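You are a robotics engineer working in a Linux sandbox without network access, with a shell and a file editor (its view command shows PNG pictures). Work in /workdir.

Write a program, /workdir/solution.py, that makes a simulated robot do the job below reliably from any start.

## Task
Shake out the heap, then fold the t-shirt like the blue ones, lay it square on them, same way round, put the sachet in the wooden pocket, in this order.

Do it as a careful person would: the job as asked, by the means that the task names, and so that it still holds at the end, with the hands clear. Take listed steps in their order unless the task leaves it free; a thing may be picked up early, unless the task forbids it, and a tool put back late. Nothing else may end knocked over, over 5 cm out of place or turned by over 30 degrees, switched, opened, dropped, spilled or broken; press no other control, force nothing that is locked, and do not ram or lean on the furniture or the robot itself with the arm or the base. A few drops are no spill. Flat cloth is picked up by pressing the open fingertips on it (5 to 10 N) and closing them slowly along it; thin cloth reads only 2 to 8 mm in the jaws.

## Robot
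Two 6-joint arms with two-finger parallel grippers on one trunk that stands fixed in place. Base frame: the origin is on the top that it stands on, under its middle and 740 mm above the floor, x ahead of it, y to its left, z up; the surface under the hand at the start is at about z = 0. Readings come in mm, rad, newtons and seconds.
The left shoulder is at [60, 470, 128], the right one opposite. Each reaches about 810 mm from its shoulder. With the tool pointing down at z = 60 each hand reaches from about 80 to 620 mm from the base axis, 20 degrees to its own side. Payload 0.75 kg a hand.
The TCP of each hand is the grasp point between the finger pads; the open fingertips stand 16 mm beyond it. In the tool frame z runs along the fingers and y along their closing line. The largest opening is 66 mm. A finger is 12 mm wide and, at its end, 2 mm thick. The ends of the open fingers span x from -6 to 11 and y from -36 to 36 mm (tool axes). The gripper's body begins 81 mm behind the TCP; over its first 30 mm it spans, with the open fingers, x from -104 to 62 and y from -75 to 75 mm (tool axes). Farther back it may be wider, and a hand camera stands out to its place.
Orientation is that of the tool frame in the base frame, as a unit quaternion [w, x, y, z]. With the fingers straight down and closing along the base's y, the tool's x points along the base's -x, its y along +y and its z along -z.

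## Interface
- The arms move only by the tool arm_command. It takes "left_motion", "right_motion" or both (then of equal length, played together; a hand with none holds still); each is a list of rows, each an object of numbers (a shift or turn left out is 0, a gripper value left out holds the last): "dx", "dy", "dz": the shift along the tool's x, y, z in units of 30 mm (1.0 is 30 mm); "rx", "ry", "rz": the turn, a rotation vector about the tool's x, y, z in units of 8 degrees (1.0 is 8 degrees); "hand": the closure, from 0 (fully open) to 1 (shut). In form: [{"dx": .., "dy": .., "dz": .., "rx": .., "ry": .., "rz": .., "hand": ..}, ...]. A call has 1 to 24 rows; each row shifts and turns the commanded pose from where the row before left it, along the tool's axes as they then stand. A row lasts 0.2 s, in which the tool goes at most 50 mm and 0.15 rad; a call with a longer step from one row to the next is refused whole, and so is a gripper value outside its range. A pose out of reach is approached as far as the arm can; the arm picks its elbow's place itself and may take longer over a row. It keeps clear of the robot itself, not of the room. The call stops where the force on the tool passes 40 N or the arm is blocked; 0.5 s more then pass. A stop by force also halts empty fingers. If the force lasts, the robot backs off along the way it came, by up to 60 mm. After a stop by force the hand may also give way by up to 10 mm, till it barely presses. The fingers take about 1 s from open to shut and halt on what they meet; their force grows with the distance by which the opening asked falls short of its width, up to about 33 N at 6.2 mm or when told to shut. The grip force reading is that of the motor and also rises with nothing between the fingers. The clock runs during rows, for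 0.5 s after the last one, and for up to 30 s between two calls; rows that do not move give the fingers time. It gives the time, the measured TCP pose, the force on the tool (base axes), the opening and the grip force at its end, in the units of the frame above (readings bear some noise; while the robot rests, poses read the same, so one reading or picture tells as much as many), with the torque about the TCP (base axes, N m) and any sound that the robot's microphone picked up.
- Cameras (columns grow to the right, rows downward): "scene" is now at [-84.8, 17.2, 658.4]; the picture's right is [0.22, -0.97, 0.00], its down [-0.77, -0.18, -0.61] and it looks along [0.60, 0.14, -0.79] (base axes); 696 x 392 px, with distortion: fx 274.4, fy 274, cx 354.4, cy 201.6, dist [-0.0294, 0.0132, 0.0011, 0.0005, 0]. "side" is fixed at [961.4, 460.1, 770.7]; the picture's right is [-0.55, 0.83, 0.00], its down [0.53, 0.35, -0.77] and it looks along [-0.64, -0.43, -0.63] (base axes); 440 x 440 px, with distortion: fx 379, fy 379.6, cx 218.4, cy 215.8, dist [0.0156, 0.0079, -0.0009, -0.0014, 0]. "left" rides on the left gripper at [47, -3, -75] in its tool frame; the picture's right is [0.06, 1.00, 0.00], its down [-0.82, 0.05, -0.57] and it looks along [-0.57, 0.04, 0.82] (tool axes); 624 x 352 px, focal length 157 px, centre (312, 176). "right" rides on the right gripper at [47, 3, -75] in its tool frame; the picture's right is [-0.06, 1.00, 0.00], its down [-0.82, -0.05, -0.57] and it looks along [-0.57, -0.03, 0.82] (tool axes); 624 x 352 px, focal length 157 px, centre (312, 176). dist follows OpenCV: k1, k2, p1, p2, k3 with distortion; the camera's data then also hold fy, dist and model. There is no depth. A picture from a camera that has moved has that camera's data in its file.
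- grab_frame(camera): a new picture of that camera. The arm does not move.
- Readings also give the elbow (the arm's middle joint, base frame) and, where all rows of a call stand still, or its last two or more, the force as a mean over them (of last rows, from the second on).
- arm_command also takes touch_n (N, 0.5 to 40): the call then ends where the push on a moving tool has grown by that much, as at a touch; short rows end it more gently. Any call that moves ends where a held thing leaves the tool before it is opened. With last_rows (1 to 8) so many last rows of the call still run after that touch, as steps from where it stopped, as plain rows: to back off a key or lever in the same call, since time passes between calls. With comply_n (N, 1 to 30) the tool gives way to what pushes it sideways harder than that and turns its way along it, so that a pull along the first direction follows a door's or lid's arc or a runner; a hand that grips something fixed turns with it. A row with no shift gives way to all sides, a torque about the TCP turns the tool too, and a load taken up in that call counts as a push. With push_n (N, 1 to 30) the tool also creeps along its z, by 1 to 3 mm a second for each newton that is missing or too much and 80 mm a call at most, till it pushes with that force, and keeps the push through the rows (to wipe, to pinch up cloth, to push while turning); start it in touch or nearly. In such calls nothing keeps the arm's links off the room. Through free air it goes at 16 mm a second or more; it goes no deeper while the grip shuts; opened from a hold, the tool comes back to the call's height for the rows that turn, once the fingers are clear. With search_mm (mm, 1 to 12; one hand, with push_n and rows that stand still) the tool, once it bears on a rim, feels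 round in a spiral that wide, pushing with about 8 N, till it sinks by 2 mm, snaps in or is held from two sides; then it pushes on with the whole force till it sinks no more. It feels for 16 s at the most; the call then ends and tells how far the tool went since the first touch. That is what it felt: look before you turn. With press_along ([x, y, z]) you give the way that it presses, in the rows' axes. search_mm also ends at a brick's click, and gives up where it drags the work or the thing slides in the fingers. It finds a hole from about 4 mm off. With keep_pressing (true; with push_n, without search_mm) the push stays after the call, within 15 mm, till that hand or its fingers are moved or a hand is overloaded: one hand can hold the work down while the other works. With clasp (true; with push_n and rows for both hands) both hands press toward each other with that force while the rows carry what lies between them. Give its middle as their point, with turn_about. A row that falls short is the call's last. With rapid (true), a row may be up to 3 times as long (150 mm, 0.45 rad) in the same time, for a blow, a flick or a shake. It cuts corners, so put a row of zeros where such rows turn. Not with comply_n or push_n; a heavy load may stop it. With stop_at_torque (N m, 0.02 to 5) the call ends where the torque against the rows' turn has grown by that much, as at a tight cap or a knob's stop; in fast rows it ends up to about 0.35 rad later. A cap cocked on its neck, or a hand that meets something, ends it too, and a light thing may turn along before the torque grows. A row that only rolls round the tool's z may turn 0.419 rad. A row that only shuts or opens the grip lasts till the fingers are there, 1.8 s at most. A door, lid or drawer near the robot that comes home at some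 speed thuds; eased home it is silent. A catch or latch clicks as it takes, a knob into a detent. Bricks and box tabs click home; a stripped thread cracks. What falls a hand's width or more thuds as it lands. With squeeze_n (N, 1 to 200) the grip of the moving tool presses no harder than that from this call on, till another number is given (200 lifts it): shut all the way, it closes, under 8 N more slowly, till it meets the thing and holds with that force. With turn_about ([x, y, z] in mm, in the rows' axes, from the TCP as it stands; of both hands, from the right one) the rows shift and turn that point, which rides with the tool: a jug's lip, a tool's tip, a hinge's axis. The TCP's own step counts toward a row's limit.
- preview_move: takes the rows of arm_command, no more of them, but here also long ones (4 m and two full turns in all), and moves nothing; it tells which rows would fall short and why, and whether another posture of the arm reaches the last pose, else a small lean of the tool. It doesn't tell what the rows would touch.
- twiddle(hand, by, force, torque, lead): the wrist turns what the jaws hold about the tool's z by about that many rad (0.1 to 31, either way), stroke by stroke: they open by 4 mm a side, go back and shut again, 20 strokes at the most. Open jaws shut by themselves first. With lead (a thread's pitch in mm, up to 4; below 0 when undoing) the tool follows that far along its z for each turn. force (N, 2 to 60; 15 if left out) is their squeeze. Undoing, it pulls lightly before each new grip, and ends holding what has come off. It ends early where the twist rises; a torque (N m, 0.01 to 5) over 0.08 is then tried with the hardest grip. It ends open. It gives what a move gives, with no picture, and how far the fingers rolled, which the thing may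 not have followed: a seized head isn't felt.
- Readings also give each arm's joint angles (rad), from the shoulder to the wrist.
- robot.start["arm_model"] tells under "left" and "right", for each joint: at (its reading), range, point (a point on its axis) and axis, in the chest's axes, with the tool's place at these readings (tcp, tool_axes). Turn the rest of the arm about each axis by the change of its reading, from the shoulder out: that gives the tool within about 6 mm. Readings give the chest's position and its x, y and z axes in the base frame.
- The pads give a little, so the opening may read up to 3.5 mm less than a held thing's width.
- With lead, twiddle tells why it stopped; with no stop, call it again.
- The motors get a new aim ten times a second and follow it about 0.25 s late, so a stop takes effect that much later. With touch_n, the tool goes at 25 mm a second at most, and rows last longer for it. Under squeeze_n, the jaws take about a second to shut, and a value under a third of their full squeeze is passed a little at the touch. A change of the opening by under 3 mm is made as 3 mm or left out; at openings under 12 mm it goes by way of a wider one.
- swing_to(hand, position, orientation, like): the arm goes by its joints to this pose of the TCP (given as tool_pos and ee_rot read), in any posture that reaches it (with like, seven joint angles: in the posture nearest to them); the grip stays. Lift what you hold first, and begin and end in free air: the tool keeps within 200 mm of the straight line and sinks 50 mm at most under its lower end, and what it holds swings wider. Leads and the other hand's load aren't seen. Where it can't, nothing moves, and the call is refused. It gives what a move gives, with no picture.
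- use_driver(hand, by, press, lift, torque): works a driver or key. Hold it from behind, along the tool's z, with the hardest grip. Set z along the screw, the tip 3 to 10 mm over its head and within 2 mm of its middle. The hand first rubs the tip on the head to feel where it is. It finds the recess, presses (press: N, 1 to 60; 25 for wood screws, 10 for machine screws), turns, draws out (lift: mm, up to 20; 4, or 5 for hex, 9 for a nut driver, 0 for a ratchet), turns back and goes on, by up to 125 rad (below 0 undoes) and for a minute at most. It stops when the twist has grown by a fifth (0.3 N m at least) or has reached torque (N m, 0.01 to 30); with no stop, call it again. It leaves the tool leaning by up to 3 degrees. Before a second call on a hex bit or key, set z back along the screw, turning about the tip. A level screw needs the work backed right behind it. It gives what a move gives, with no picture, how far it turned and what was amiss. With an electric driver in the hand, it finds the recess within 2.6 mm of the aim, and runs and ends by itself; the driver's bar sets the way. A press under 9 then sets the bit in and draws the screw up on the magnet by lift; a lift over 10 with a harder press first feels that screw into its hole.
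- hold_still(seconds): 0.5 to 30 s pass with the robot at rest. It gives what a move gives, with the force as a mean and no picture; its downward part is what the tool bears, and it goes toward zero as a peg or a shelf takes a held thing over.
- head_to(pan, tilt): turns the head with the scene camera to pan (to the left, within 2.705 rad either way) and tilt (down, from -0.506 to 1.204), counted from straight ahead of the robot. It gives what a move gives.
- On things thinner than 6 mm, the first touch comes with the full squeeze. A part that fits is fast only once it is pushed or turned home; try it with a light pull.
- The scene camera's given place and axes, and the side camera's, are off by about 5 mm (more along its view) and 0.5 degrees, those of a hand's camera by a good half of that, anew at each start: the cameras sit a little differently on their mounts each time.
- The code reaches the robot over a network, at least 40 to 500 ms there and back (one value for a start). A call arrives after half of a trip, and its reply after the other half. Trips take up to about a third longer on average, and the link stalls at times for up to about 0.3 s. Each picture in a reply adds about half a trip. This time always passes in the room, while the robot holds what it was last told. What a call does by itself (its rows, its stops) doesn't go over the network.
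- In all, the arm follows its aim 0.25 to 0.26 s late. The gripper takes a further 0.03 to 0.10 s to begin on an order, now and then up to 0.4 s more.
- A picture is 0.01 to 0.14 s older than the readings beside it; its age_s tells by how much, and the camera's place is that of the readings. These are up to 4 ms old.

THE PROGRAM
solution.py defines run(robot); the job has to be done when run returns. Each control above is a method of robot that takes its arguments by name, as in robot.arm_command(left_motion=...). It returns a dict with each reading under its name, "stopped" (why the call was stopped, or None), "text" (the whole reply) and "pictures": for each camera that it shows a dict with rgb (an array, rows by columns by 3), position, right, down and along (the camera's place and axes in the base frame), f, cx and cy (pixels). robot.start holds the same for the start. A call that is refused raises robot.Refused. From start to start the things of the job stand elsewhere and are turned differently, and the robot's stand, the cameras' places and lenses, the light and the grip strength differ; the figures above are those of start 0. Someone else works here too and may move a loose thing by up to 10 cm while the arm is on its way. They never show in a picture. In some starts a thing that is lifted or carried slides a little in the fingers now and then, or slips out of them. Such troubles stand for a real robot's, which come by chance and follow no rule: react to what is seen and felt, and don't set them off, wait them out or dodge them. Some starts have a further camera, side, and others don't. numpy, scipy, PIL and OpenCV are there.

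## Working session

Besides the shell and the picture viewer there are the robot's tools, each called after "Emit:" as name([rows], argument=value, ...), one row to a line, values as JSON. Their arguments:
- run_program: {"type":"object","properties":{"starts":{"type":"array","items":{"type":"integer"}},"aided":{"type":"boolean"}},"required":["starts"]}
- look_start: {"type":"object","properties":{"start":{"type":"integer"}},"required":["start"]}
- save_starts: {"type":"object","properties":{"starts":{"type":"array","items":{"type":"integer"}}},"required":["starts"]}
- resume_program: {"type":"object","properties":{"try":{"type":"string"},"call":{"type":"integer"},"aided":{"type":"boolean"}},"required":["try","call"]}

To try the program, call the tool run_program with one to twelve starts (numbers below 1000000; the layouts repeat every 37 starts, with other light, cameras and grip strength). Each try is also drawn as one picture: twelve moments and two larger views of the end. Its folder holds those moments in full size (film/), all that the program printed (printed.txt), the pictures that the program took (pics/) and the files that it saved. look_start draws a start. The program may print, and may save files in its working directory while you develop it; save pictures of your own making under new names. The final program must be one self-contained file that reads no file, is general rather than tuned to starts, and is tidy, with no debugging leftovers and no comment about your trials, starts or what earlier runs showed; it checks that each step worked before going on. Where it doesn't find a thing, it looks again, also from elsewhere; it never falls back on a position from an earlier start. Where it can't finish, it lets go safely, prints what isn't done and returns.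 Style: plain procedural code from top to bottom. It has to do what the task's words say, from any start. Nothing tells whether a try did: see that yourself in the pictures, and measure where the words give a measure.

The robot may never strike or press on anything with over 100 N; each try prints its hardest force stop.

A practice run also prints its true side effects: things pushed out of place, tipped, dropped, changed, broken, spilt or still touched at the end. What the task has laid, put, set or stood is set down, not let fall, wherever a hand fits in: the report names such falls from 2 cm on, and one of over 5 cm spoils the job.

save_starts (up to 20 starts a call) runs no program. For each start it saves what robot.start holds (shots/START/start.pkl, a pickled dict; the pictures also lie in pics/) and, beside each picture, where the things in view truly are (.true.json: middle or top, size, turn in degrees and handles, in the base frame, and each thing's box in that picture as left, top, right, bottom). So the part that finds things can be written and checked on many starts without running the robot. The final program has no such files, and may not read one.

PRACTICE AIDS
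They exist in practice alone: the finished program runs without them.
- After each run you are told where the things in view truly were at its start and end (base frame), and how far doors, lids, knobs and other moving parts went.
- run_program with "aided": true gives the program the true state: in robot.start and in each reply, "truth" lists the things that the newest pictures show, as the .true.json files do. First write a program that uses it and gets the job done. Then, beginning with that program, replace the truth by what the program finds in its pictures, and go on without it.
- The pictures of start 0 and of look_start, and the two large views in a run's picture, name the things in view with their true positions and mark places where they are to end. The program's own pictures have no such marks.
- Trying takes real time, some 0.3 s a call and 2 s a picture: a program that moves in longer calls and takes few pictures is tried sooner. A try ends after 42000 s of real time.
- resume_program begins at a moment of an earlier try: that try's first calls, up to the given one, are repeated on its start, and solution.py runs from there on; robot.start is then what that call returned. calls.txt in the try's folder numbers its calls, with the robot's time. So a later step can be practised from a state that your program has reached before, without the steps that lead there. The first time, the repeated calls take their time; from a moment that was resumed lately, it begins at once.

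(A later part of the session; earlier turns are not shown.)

View /workdir/view/m.png

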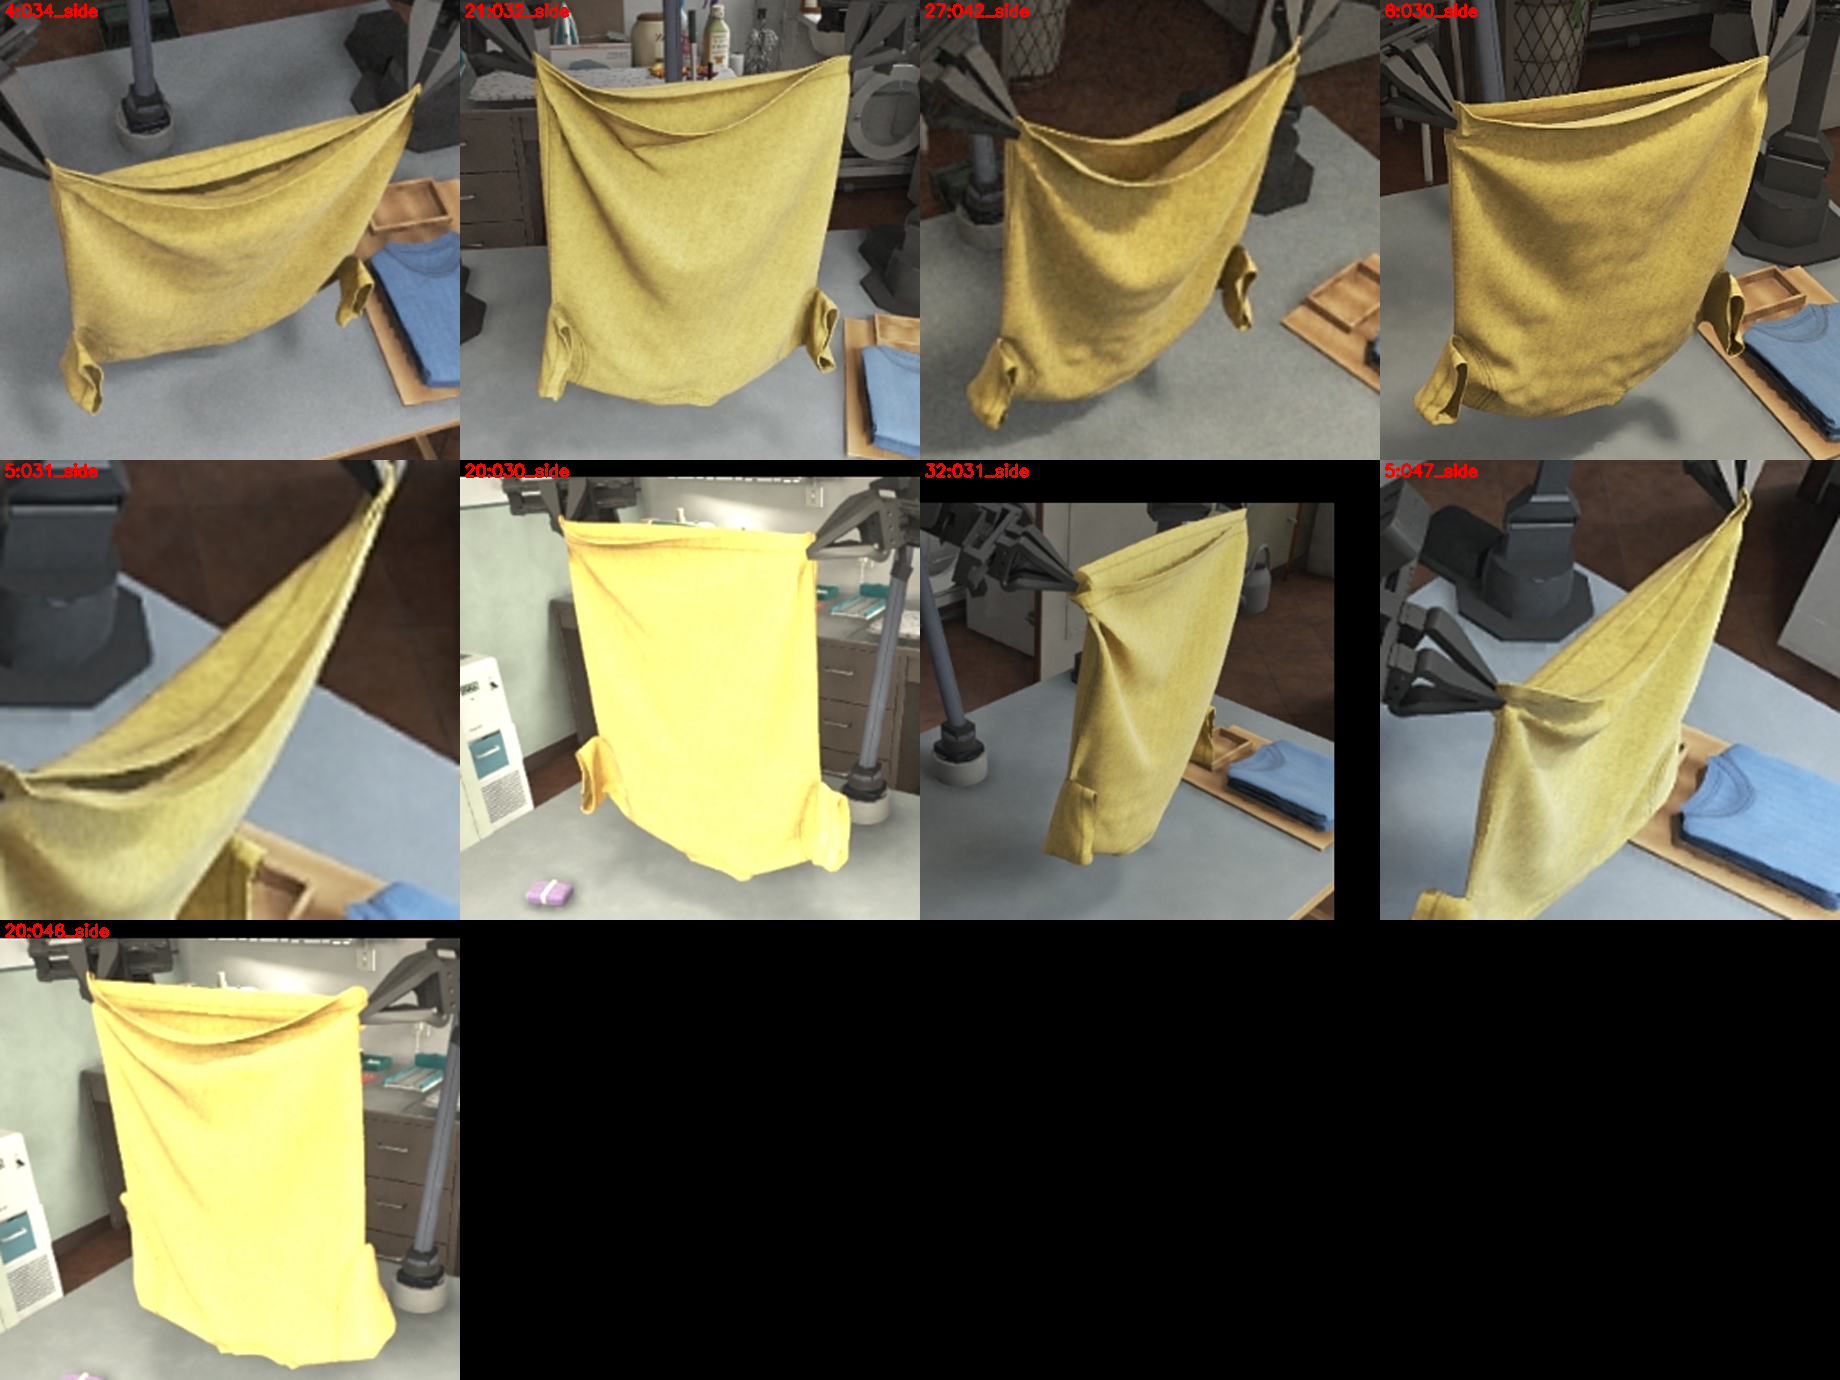

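```bash
cd /workdir && for s in 46 18 26 34 54 64 3 13 25 28 36 57; do echo == $s; awk '/ strip /{p=1} /packet/{exit} p' runs/018_start$s/log.txt | grep -vE "truth|match|lag" | cut -c1-210; grep "packet" runs/018_start$s/log.txt; done; cat dev/dry7.py dev/fake.py | head -120
```

```text
== 46
== 114.5 strip [127.1 -23.9   2.2] 421.1037431099249 [(20, 79, 85), (60, 84, 87), (100, 87, 88), (140, 89, 86), (180, 89, 87), (220, 90, 89), (260, 90, 88), (300, 89, 90), (340, 89, 93), (380, 94, 92)]
   edge left [-2.  -0.1]
   edge right [-1. -0.]
[down] t=120.4
    l tip=[115.9  33.5   8.2] err=[ 4.6 -2.7 13.2] F=[-2.5, 10.1, 18.5] w=29.8 g=0.1
    r tip=[122.9 -82.9   4.9] err=[ 3.1  3.3 12.3] F=[-1.0, -10.3, 21.6] w=29.0 g=0.7
[pinch] t=122.8
    l tip=[126.2  30.5   9.1] err=[-0.1 -6.2 13.9] F=[-3.8, 1.1, 13.1] w=2.9 g=21.2
    r tip=[133.  -81.3   5.8] err=[-1.1  4.4 11.4] F=[-2.6, -2.9, 8.1] w=4.3 g=20.7
   shoulders [412. 411.] across {'left': np.float64(62.0), 'right': np.float64(65.78176048290283)} land 380
== 131.5 packet [203. 197.] 421.1037431099249
== 18
== 115.8 strip [132.2 -44.2  -1.7] 416.4171022722285 [(20, 85, 84), (60, 88, 86), (100, 88, 89), (140, 90, 91), (180, 92, 91), (220, 91, 90), (260, 90, 90), (300, 89, 93), (340, 95, 96), (380, 101, 95)]
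   edge left [ 2.  -0.1]
   edge right [ 3.  -0.1]
[down] t=123.9
    l tip=[135.5  18.2   2. ] err=[2.5 0.4 9. ] F=[-1.2, 8.5, 16.6] w=29.0 g=0.3
    r tip=[135.7 -96.7   6.4] err=[3.1 4.5 8.6] F=[0.4, -1.0, 7.5] w=29.4 g=0.2
[pinch] t=127.3
    l tip=[147.2  16.1   2.8] err=[-0.9 -1.3  9.9] F=[-2.4, 3.2, 6.5] w=3.3 g=32.8
    r tip=[144.7 -96.1   6.6] err=[-1.8  5.6 11.3] F=[-3.3, -2.6, 10.2] w=3.0 g=32.5
   shoulders [412. 400.] across {'left': np.float64(65.7454625191706), 'right': np.float64(64.40091316041679)} land 375
== 141.9 packet [197. 201.] 416.4171022722285
== 26
== 96.6 strip [131.2 -70.5   3. ] 429.56126570383276 [(20, 98, 89), (60, 99, 95), (100, 101, 103), (140, 107, 107), (180, 108, 106), (220, 107, 105), (260, 103, 103), (300, 99, 98), (340, 91, 95), (380, 89, 88)
   edge left [1.  0.1]
   edge right [-2.  -0.1]
[down] t=101.7
    l tip=[124.3  -4.    7. ] err=[ 3.9  0.8 10.4] F=[-1.4, 9.3, 12.1] w=29.3 g=0.1
    r tip=[ 129.4 -148.6    5.9] err=[ 3.9  3.5 11.1] F=[-1.7, -12.3, 28.4] w=29.6 g=0.0
[pinch] t=104.1
    l tip=[134.7  -7.    8.2] err=[-0.9 -2.9 11.6] F=[-2.9, 5.8, 7.5] w=3.8 g=24.7
    r tip=[ 140.8 -148.4    6.2] err=[1.6 3.  8.7] F=[-3.9, -3.5, 10.7] w=2.0 g=24.8
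   shoulders [405. 408.] across {'left': np.float64(79.00726014356214), 'right': np.float64(69.44708283701166)} land 376
== 113.3 packet [194. 197.] 429.56126570383276
== 34
== 99.0 strip [124.8 -91.   -0.2] 439.0369146392435 [(20, 87, 89), (60, 89, 91), (100, 91, 91), (140, 91, 91), (180, 93, 92), (220, 94, 92), (260, 94, 92), (300, 92, 94), (340, 94, 94), (380, 96, 96)]
   edge left [0. 0.]
   edge right [-1.  0.]
   STOPPED 105.1 stopped in row 4 (right hand): the force on the tool passed its limit at 46 N (the readings are from after the stop); the commanded pose is now the measured one []
[down] t=105.1
    l tip=[122.6 -13.5   6.4] err=[0. 0. 0.] F=[1.4, 0.6, 0.7] w=28.8 g=0.1
    r tip=[ 113.7 -145.1    7.8] err=[0. 0. 0.] F=[0.9, 1.5, 4.2] w=29.1 g=0.1
[down] t=106.1
    l tip=[122.8 -15.8   6.4] err=[ 0.2 -2.3 10.4] F=[-1.6, 7.3, 9.8] w=29.0 g=0.1
    r tip=[ 113.9 -145.1    7.8] err=[ 0.1 -0.1  6. ] F=[-2.5, -6.1, 13.8] w=29.4 g=0.9
[pinch] t=108.4
    l tip=[133.8 -17.9   7.1] err=[-4.3 -4.3 11.3] F=[-3.0, 1.0, 6.4] w=2.6 g=32.9
    r tip=[ 125.2 -145.4    8.4] err=[-2.1 -0.2  6.6] F=[-3.5, -1.8, 6.6] w=2.2 g=33.1
   shoulders [427. 413.] across {'left': np.float64(67.02302129327613), 'right': np.float64(69.84872516027929)} land 389
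== 122.4 packet [205. 207.] 439.0369146392435
== 54
== 107.0 strip [130.  -61.2   1.8] 426.21184325104997 [(20, 88, 90), (60, 87, 89), (100, 88, 90), (140, 91, 91), (180, 93, 90), (220, 92, 90), (260, 91, 88), (300, 92, 93), (340, 93, 96), (380, 97, 99)]
   edge left [0. 0.]
   edge right [2.  0.1]
[down] t=113.7
    l tip=[122.2   9.1   4.8] err=[ 4.3 -4.6 13.8] F=[-1.3, 9.5, 18.0] w=28.9 g=0.1
    r tip=[ 130.8 -104.6    8.7] err=[ 0.6  4.2 10. ] F=[-0.9, -1.7, 10.9] w=29.2 g=0.1
[pinch] t=116.2
    l tip=[131.3   7.9   5. ] err=[-1.7 -6.3 13.9] F=[-1.6, 2.0, 9.8] w=2.3 g=32.8
    r tip=[ 141.7 -102.6    9.8] err=[-2.4  5.8 11.1] F=[-4.8, -2.8, 11.7] w=3.2 g=33.0
   shoulders [422. 406.] across {'left': np.float64(67.97505010160415), 'right': np.float64(72.10104922304669)} land 383
== 130.8 packet [202. 199.] 426.21184325104997
== 64
== 115.0 strip [126.6 -34.1  -2.8] 423.2265828422652 [(20, 73, 73), (60, 79, 77), (100, 83, 82), (140, 86, 87), (180, 89, 89), (220, 91, 91), (260, 91, 89), (300, 91, 93), (340, 99, 99), (380, 107, 101)]
   edge left [0. 0.]
   edge right [ 2.  -0.1]
[down] t=120.9
    l tip=[117.4  24.3   5.5] err=[1.6 1.8 8.6] F=[-1.9, 15.1, 14.4] w=28.9 g=0.1
    r tip=[113.9 -74.    8.3] err=[2.  5.4 9.1] F=[-0.8, -1.7, 12.2] w=29.5 g=0.5
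[pinch] t=123.4
    l tip=[127.1  20.    6.3] err=[-3.4 -1.7  9.4] F=[-1.5, 2.6, 6.3] w=3.1 g=31.1
    r tip=[121.4 -72.5   9.2] err=[-4.8  7.6 10. ] F=[-5.3, -0.1, 15.8] w=2.2 g=31.1
   shoulders [423. 409.] across {'left': np.float64(62.0), 'right': np.float64(62.0)} land 385
== 132.1 packet [198. 200.] 423.2265828422652
== 3
== 104.5 strip [126.6 -49.1  -1. ] 420.69285733355724 [(20, 79, 71), (60, 78, 75), (100, 81, 79), (140, 84, 89), (180, 84, 91), (220, 87, 95), (260, 90, 95), (300, 92, 92), (340, 93, 87), (380, 101, 83)]
   edge left [ 1. -0.]
   edge right [-2.  0.]
[down] t=110.0
    l tip=[120.3 -13.3   9.5] err=[ 4.5 -5.2 12.6] F=[0.2, -0.5, 6.3] w=28.9 g=0.4
    r tip=[ 125.3 -125.5    1. ] err=[4.1 2.5 7.1] F=[-0.7, -6.7, 18.0] w=29.1 g=0.0
[down] t=110.8
    l tip=[120.3 -15.7   8.9] err=[ 4.5 -7.7 18.1] F=[-0.6, 1.4, 13.2] w=29.0 g=0.8
[pinch] t=113.2
    l tip=[128.4 -16.8  10.4] err=[-2.5 -8.4 19.6] F=[-3.5, 4.3, 12.7] w=1.8 g=27.0
    r tip=[ 131.3 -126.6   -0.2] err=[-3.8  1.6  5.8] F=[-8.2, -3.5, 10.3] w=1.6 g=27.2
   shoulders [418. 397.] across {'left': np.float64(62.0), 'right': np.float64(62.0)} land 377
== 121.8 packet [186. 188.] 420.69285733355724
== 13
== 107.0 strip [122.  -45.5  -3.7] 426.1244622613664 [(20, 87, 88), (60, 90, 89), (100, 94, 92), (140, 95, 92), (180, 99, 98), (220, 100, 107), (260, 103, 106), (300, 105, 108), (340, 108, 101), (380, 110, 83)]
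   edge left [0. 0.]
   edge right [0. 0.]
   STOPPED 114.3 stopped in row 4 (left hand): the force on the tool passed its limit at 44 N (the readings are from after the stop); the commanded pose is now the measured one []
[down] t=114.3
    l tip=[119.   -3.1  15.3] err=[0. 0. 0.] F=[0.7, 0.4, 1.8] w=29.0 g=0.0
    r tip=[ 130.  -121.4    2.6] err=[0. 0. 0.] F=[-0.2, -3.2, 7.3] w=29.0 g=0.1
[down] t=115.6
    l tip=[119.   -5.   15.7] err=[ 0.  -1.9 10.6] F=[-1.7, 12.0, 17.8] w=29.2 g=0.2
[down] t=116.5
    r tip=[ 130.2 -118.3    2.7] err=[0.2 3.1 7.7] F=[-4.2, -9.5, 18.5] w=29.5 g=0.7
[pinch] t=119.5
    l tip=[129.8  -9.4  16.7] err=[-4.2 -5.3 13.8] F=[-3.9, 4.4, 10.0] w=3.2 g=26.5
    r tip=[ 142.3 -118.2    3.2] err=[-1.6  4.1  8. ] F=[-2.9, -2.2, 7.8] w=2.0 g=25.7
   shoulders [413. 403.] across {'left': np.float64(68.03473827095033), 'right': np.float64(68.86941581681894)} land 377
== 128.5 packet [205. 199.] 426.1244622613664
== 25
== 154.1 strip [122.4  -3.2   3.4] 423.446036657954 [(20, 80, 82), (60, 83, 87), (100, 88, 91), (140, 91, 91), (180, 95, 87), (220, 95, 92), (260, 92, 90), (300, 88, 95), (340, 87, 85), (380, 89, 90)]
   edge left [-1.  -0.1]
   edge right [1.  0.1]
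   STOPPED 159.8 stopped in row 4 (left hand): the force on the tool passed its limit at 45 N (the readings are from after the stop); the commanded pose is now the measured one []
[down] t=159.8
    l tip=[113.6  55.9  10. ] err=[0. 0. 0.] F=[0.4, -0.1, 1.8] w=29.4 g=0.0
    r tip=[114.9 -66.1   8.4] err=[0. 0. 0.] F=[0.9, -5.2, 7.1] w=29.0 g=0.0
[down] t=160.7
    l tip=[113.6  53.9  10.4] err=[ 0.  -1.9  9.3] F=[-2.4, 9.5, 17.8] w=29.7 g=0.0
   unreachable? right [115. -66.  -0.] [ 1.45207444  0.15020271  2.3077773  -0.23852792  0.1309004   0.01190587]
[down] t=161.5
    r tip=[115.5 -63.4   8.6] err=[0.6 2.7 8.9] F=[-1.8, -8.5, 14.5] w=29.4 g=0.3
[pinch] t=163.9
    l tip=[124.1  52.6   9.9] err=[-4.1 -4.2  8.8] F=[-3.3, 0.1, 9.5] w=2.0 g=32.7
    r tip=[126.9 -61.1   9.1] err=[-2.5  4.1  9.4] F=[-3.9, -5.3, 10.6] w=1.7 g=33.1
   shoulders [402. 401.] across {'left': np.float64(62.0), 'right': np.float64(62.766534431563954)} land 370
== 172.0 packet [195. 188.] 423.446036657954
== 28
== 159.9 strip [138.7 -41.2   1.8] 422.91708381275396 [(20, 97, 88), (60, 97, 93), (100, 96, 98), (140, 97, 103), (180, 99, 100), (220, 98, 100), (260, 94, 101), (300, 100, 100), (340, 104, 99), (380, 101, 92)]
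   edge left [2.  0.1]
   edge right [-1. -0.]
[down] t=166.5
    l tip=[140.3  26.4   5.2] err=[-0.7 -2.5  9.7] F=[0.0, 0.5, 2.6] w=29.6 g=0.0
    r tip=[ 142.5 -111.2    7.1] err=[-0.4  5.   9.5] F=[-3.2, -13.4, 28.1] w=28.9 g=0.4
[down] t=167.9
    l tip=[141.2  20.4   3.8] err=[ 0.2 -8.5 17.8] F=[-1.8, 3.0, 14.0] w=29.6 g=0.5
[pinch] t=170.5
    l tip=[150.7  20.7   4.4] err=[-5.1 -8.7 18.5] F=[-5.3, 2.1, 13.8] w=3.4 g=33.2
    r tip=[ 154.1 -111.2    7.9] err=[-2.8  4.5  7.4] F=[-4.3, -2.4, 9.7] w=2.1 g=33.2
   shoulders [400. 401.] across {'left': np.float64(77.83854309833222), 'right': np.float64(67.82474066203532)} land 370
== 180.2 packet [192. 197.] 422.91708381275396
== 36
== 105.7 strip [132.4 -55.3   1.5] 425.2839458722476 [(20, 92, 85), (60, 93, 88), (100, 95, 94), (140, 96, 100), (180, 97, 101), (220, 96, 100), (260, 97, 97), (300, 98, 96), (340, 97, 95), (380, 100, 93)]
   edge left [0. 0.]
   edge right [1. 0.]
[down] t=111.7
    l tip=[132.6  18.4   7.9] err=[ 4.  -3.1 16.6] F=[-0.7, 7.9, 13.8] w=28.8 g=0.1
    r tip=[ 140.2 -111.3    8.5] err=[2.1 1.5 9.1] F=[-2.2, -9.9, 16.0] w=29.2 g=0.7
[pinch] t=114.2
    l tip=[140.9  15.5   8.5] err=[-2.7 -6.4 17.2] F=[-2.9, 2.2, 13.2] w=3.5 g=32.9
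    r tip=[ 151.  -108.5    9.4] err=[-1.   4.   9.9] F=[-4.5, -3.2, 11.3] w=2.8 g=33.3
   shoulders [416. 410.] across {'left': np.float64(72.84013023441672), 'right': np.float64(66.30465300698573)} land 382
== 127.7 packet [206. 205.] 425.2839458722476
== 57
== 103.6 strip [114.3 -44.    1.9] 429.5716607999909 [(20, 87, 91), (60, 91, 92), (100, 95, 95), (140, 98, 99), (180, 96, 97), (220, 97, 95), (260, 96, 90), (300, 94, 98), (340, 94, 97), (380, 94, 94)]
   edge left [-2.  -0.1]
   edge right [0. 0.]
[down] t=109.1
    l tip=[113.6  32.2   4.4] err=[ 3.8 -1.9 11.2] F=[-1.9, 14.0, 21.4] w=28.8 g=0.1
    r tip=[ 119.1 -116.     3.9] err=[ 1.9  5.2 11.5] F=[-0.4, -1.1, 11.4] w=29.3 g=0.2
[pinch] t=111.5
    l tip=[122.   31.2   4.7] err=[-2.7 -3.4  9.4] F=[-2.9, 2.7, 9.0] w=1.6 g=32.8
    r tip=[ 130.6 -115.6    5.5] err=[-0.5  5.2 13. ] F=[-4.0, -2.4, 12.9] w=2.0 g=33.1
   shoulders [416. 412.] across {'left': np.float64(68.01745380857763), 'right': np.float64(73.2877229709303)} land 383
== 120.0 packet [202. 197.] 429.5716607999909
"""dry run of solution.py (dev build) in a painted world; checks reach, rows, clearances"""
import sys,glob,os,traceback; sys.path.insert(0,'/workdir/dev')
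from fake import *
from tv import load
import cv2
from multiprocessing import Pool
FLAT=[(0,158),(248,158),(245,195),(330,230),(385,135),(425,55),(412,0)]
def one(n):
    out=[]; spec=importlib.util.spec_from_file_location('sol','/workdir/solution.py'); m=importlib.util.module_from_spec(spec); spec.loader.exec_module(m)
    f=Fake(n); f.st['text']=''; vec=m.vec; T={t['name']:t for t in f.start['truth']}
    for h in m.HANDS: f.st[h+'_grip_force']=30; f.st[h+'_force']=[0,0,11]
    keys=os.environ.get('K','reach,STOP,MISHAP,Trace,not found,MISSED,AGAIN').split(',')
    def lg(*a):
        s=' '.join(map(str,a))
        if any(k in s for k in keys): out.append(s)
    m.log=lg; m.peek=lambda *a:None
    real=f.start['pictures']['scene']; table=m.find_table(real); b=T['linen board']
    pk=T.get('wooden pocket'); a=(pk['yaw']-90) if pk else b['yaw']-90; a=(a+90)%180-90
    W=dict(board=vec(*(np.array(b['centre'][:2])-129*m.along(a)),a),shirt=np.array(T['yellow t-shirt']['corners'])[:,:2],z=4,sachet=vec(*T['sachet']['centre'][:2],T['sachet']['yaw']),front=False)
    table=cv2.fillConvexPoly(np.zeros(table.shape,np.uint8),cv2.convexHull(m.cells(np.vstack([m.GRID[table],[[-50,400],[-50,-380]]])).astype(np.int32)),1)>0
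    m.S['table']=table; hs=m.find_shirt(real)
    if hs is not None and hs.sum()*4>24000: W['shirt']=m.outline(hs,8.)
    def sym(half,x): return m.place(np.array(half+[(u,-v) for u,v in half[::-1]],float),x)
    def render(cam,hide=False):
        H,Wd=cam['rgb'].shape[:2]; v,u=np.indices((H,Wd)); d=((u-cam['cx'])/cam['f'])[...,None]*cam['right']+((v-cam['cy'])/cam['f'])[...,None]*cam['down']+cam['along']
        img=np.full((H,Wd,3),(40,30,25),np.uint8)
        def paint(mask,z,col):
            t=(z-cam['position'][2])/np.minimum(d[...,2],-1e-3); c=m.cells(cam['position']+d*t[...,None]).astype(np.float32)
            img[(cv2.remap(mask.astype(np.uint8),c,None,cv2.INTER_NEAREST)>0)&(t>0)]=col
        poly=lambda P:cv2.fillPoly(np.zeros(table.shape,np.uint8),[(m.cells(P)*16).round().astype(np.int32)],1,shift=4)
        paint(table,0,(170,170,168)); paint(poly(sym([(-41,115),(299,115)],W['board'])),4,(215,165,115))
        pile=vec(*m.place((177,-2),W['board']),W['board'][2])
        for z in(10,26,42): paint(poly(sym([(-112,48),(-88,90),(100,89),(110,78)],pile)),z,(120,160,215))
        if not hide:
            P=sym([(-112,48),(-88,95),(110,95)],pile) if W['z']>50 else W['shirt']; paint(poly(P),W['z'],(225,205,80))
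            if W['front']: paint(m.around(m.place((280,0),W['x']),17),4,(230,110,80))
        paint(poly(sym([(-32,21),(32,21)],W['sachet'])),11,(130,100,170)); cam['rgb']=img; return cam
    def grab(camera):
        f.t+=0.2
        if camera=='scene':
            pan,tilt=m.S['view']; al=vec(np.cos(pan)*np.cos(tilt),np.sin(pan)*np.cos(tilt),-np.sin(tilt)); ri=vec(np.sin(pan),-np.cos(pan),0)
            if W.get('sliding'): W['board']=m.S['board']
            cam=dict(rgb=real['rgb'],position=np.array(real['position']),along=al,right=ri,down=np.cross(al,ri),f=274.,cx=354.,cy=201.); return {'pictures':{camera:render(cam)}}
        p,R=m.measured(camera); s=m.SIDE[camera]
        cam=dict(rgb=np.zeros((352,624,3)),position=p+R@vec(47,-3*s,-91),right=R@vec(.06*s,1,0),down=R@vec(-.82,.05*s,-.57),along=R@vec(-.57,.04*s,.82),f=157.,cx=312.,cy=176.)
        return {'pictures':{camera:render(cam,m.holds(camera) and m.S['squeeze']!=9)}}
    f.grab_frame=grab; times=[]
    def after(name,fn,before=None):
        g=getattr(m,name)
        def w(*a,**k):
            if before: before(*a)
            W['step']=name; r=g(*a,**k); fn(*a); times.append(f'{name}:{f.t:.0f}'); return r
        setattr(m,name,w)
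    cp=m.choose_place
    def choose(*a): W['at']=cp(*a); return W['at']
    m.choose_place=choose
    after('spread_heap',lambda *a:W.update(shirt=sym([(0,158),(248,158),(310,215),(315,0)],vec(W['at'][0]+320,W['at'][1],180))))
    after('draw_nearer',lambda *a:W.update(shirt=W['shirt']+(-80,-80)))
    flip=[bool(os.environ.get('FLIP'))]
    def laid(*a): W['x']=vec(*W['at'],0); W.update(shirt=sym(FLAT,W['x']),front=flip[0]); flip[0]=False
    after('lay_from_hem',laid)
    after('lay_crosswise',lambda *a:W.update(front=False,shirt=sym([(0,158),(248,158),(260,0)],vec(350,58,-90))))
    after('fold_edges',lambda *a:W.update(shirt=sym([(0,94),(100,94)]+FLAT[1:] if a[4]==16 else [(0,94),(400,94),(425,55),(412,0)],W['x'])))
    after('fold_hem',lambda *a:W.update(shirt=sym([(203,94),(400,94),(425,55),(412,0)],W['x'])))
    after('slide_board',lambda *a:W.update(sliding=False),lambda *a:W.update(sliding=True))
    after('lift_corners',lambda *a:None); after('lay_on_pile',lambda *a:W.update(z=64))
    after('take_sachet',lambda *a:None); after('hand_across',lambda *a:W.update(sachet=vec(265,15,0))); after('put_in_pocket',lambda *a:W.update(sachet=W['board']+(0,0,90)))
    pts=np.array([[x,y,z] for x in(26,46,66) for y in(-22,0,22) for z in(-97,-68)]+[[s*20,t*75,-81] for s in(-1,1) for t in(-1,1)]+[[x,s*25,-81] for s in(-1,1) for x in(-104,-70)]+[[0,0,16],[0,0,-30]],float)
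    cmd=f.arm_command; worst={}
    def ac(left_motion=None,right_motion=None,**o):
        for i in range(len(left_motion or right_motion)):
            r=cmd(left_motion and left_motion[i:i+1],right_motion and right_motion[i:i+1],**o); f.t-=0.7; B={}
            def rec(k,d):
                if d<worst.get(k,(1e9,))[0]: worst[k]=(round(float(d)),W.get('step'),round(f.t))
            for h in m.HANDS:
                q=r[h+'_ee_rot']; R=Rot.from_quat([*q[1:],q[0]]).as_matrix(); B[h]=P=np.array(r[h+'_tool_pos'])+pts@R.T
                Q=np.c_[np.abs(m.to_frame(P,W['board'])-(177,0))-m.PILE/2,P[:,2]-max(50,W['z']+14)]
                if not(W.get('step')=='lay_on_pile'): rec('pile',(np.linalg.norm(np.maximum(Q,0),axis=1)+np.minimum(Q.max(1),0)).min() if not W.get('sliding') else 99)
                rec('table',P[:-2,2].min()); j=m.joints(h,P[-2],R)
                if j is None or j[1]>1.21 or j[2]<0.66 or j[2]>2.95 or abs(j[3])>2.9 or j[4]>2.18 or abs(j[5])>3.05: rec('joint '+h+str(None if j is None else np.round(j,1)) if 0 else 'joint '+h,-1); worst.setdefault('q',None if j is None else np.round(j,2).tolist())
                wr=P[-2]-216*R[:,2]; L=np.linspace(m.SHOULDER[h],wr,30); rec('pole',min(np.linalg.norm(L[:,:2],axis=1).min(),np.linalg.norm(P[:,:2],axis=1).min()))
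                if m.S['squeeze']==9 and r[h+'_gripper_width']<=5: f.st[h+'_gripper_width']=r[h+'_gripper_width']=42
            rec('hands',np.linalg.norm(B['left'][:,None]-B['right'],axis=-1).min())
        f.t+=0.7; return r
    f.arm_command=ac; m.CAP=999; m.print=lambda *a:out.append('PRINT '+str(a))
    m.run(f)
    return f"== {n} t={f.t:.0f} {' '.join(times) if os.environ.get('T') else times[-1:]} {worst}\n"+''.join('    '+l[:1500 if 'Trace' in l else 200]+'\n' for l in out[:int(os.environ.get('N',6))])
if __name__=='__main__':
    ns=list(map(int,sys.argv[1:])) or range(37)
    with Pool(min(len(ns),os.cpu_count())) as p:
        for s in p.imap(one,ns): print(s,end='')
"""dry run of solution.py on an ideal robot (no cloth): checks row limits, syntax, counts time"""
import sys, pickle, json, numpy as np, importlib.util, copy
from scipy.spatial.transform import Rotation as Rot
class Fake:
    class Refused(Exception): pass
    def __init__(s,n,tr=None):
        s.start=pickle.load(open(f'/workdir/shots/{n}/start.pkl','rb')); s.start['truth']=json.load(open(f'/workdir/shots/{n}/pics/000_scene.true.json'))['things']
        s.st={k:v for k,v in s.start.items() if k!='pictures'}; s.t=0; s.n=0; s.tr=tr
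    def rep(s):
        s.n+=1; s.st['time_s']=round(s.t,1); r=copy.deepcopy(s.st); r['pictures']={}; return r
    def arm_command(s,left_motion=None,right_motion=None,**o):
        k=3 if o.get('rapid') else 1; n=0
        if left_motion and right_motion: assert len(left_motion)==len(right_motion)
        for h,rows in (('left',left_motion),('right',right_motion)):
            if not rows: continue
            assert 1<=len(rows)<=24; n=len(rows)
            p=np.array(s.st[h+'_tool_pos'],float); q=s.st[h+'_ee_rot']; R=Rot.from_quat([*q[1:],q[0]])
            for r in rows:
                d=np.array([r.get(a,0) for a in('dx','dy','dz')])*30; w=np.radians(np.array([r.get(a,0) for a in('rx','ry','rz')])*8)
                assert np.linalg.norm(d)<=50*k+1e-6,(h,d); assert np.linalg.norm(w)<=0.15*k+1e-6 or (abs(w[2])<0.419 and np.linalg.norm(w[:2])+np.linalg.norm(d)<1e-9),(h,w)
                p=p+R.apply(d); R=R*Rot.from_rotvec(w)
                if 'hand' in r: assert 0<=r['hand']<=1; s.st[h+'_gripper_width']=max(5.,66*(1-r['hand']))
            q=R.as_quat(); s.st[h+'_tool_pos']=list(p); s.st[h+'_ee_rot']=[q[3],*q[:3]]
        s.t+=0.2*n+0.7; return s.rep()
    def head_to(s,pan,tilt): s.t+=1.2; return s.rep()
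    def hold_still(s,seconds): s.t+=seconds; return s.rep()
    def swing_to(s,hand,position,orientation,like=None):
        s.st[hand+'_tool_pos']=list(position); s.st[hand+'_ee_rot']=list(orientation); s.t+=3; return s.rep()
    def grab_frame(s,camera):
```

```bash
cd /workdir && grep -n "^def " runs/013_start4/solution.py | tail -22 | cut -c1-110; awk '/^def (fold_top|fold_half|fold_in_half|halve|fold_down|fold_shoulders)\(/{p=1;print;next} /^def /{p=0} p' runs/013_start4/solution.py runs/010_start15/solution.py | cut -c1-330; python3 dev/tv.py -s 230 -c scene -k 3:10 -b 60,620,-280,200 runs/013_start{4,6,21,32} runs/010_start{4,15,6}
```

```text
410:def measure_strip(shirt,x):
416:def leaning(h,R,x,tilt): return tipped(R,x[2]-90*SIDE[h],tilt)
417:def choose_place(cam,rim,x_best,xs):
427:def spread_heap(cam,shirt):
449:def lay_from_hem(cam,shirt,a,b):
463:def turn_over(h,x,u,L,line,R,top):
474:def fold_sides(shirt,x,U,bite,line,tops,hands=HANDS):
482:def fold_corners(shirt,x):
485:def fold_sleeves(shirt,x):
490:def fold_hem(shirt,x):
510:def board_rim(n=8):
513:def work_pose(board,packet):
527:def board_truth():
530:def slide_board(board,goal):
552:def on_pile(cam,pile):
557:def lay_on_pile(cam,x,pile):
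587:def take_sachet(h,x,level):
599:def set_down(h,p,R,level):
604:def put_in_pocket(board):
614:def stow_sachet(board):
627:def job(robot):
657:def run(robot):
```

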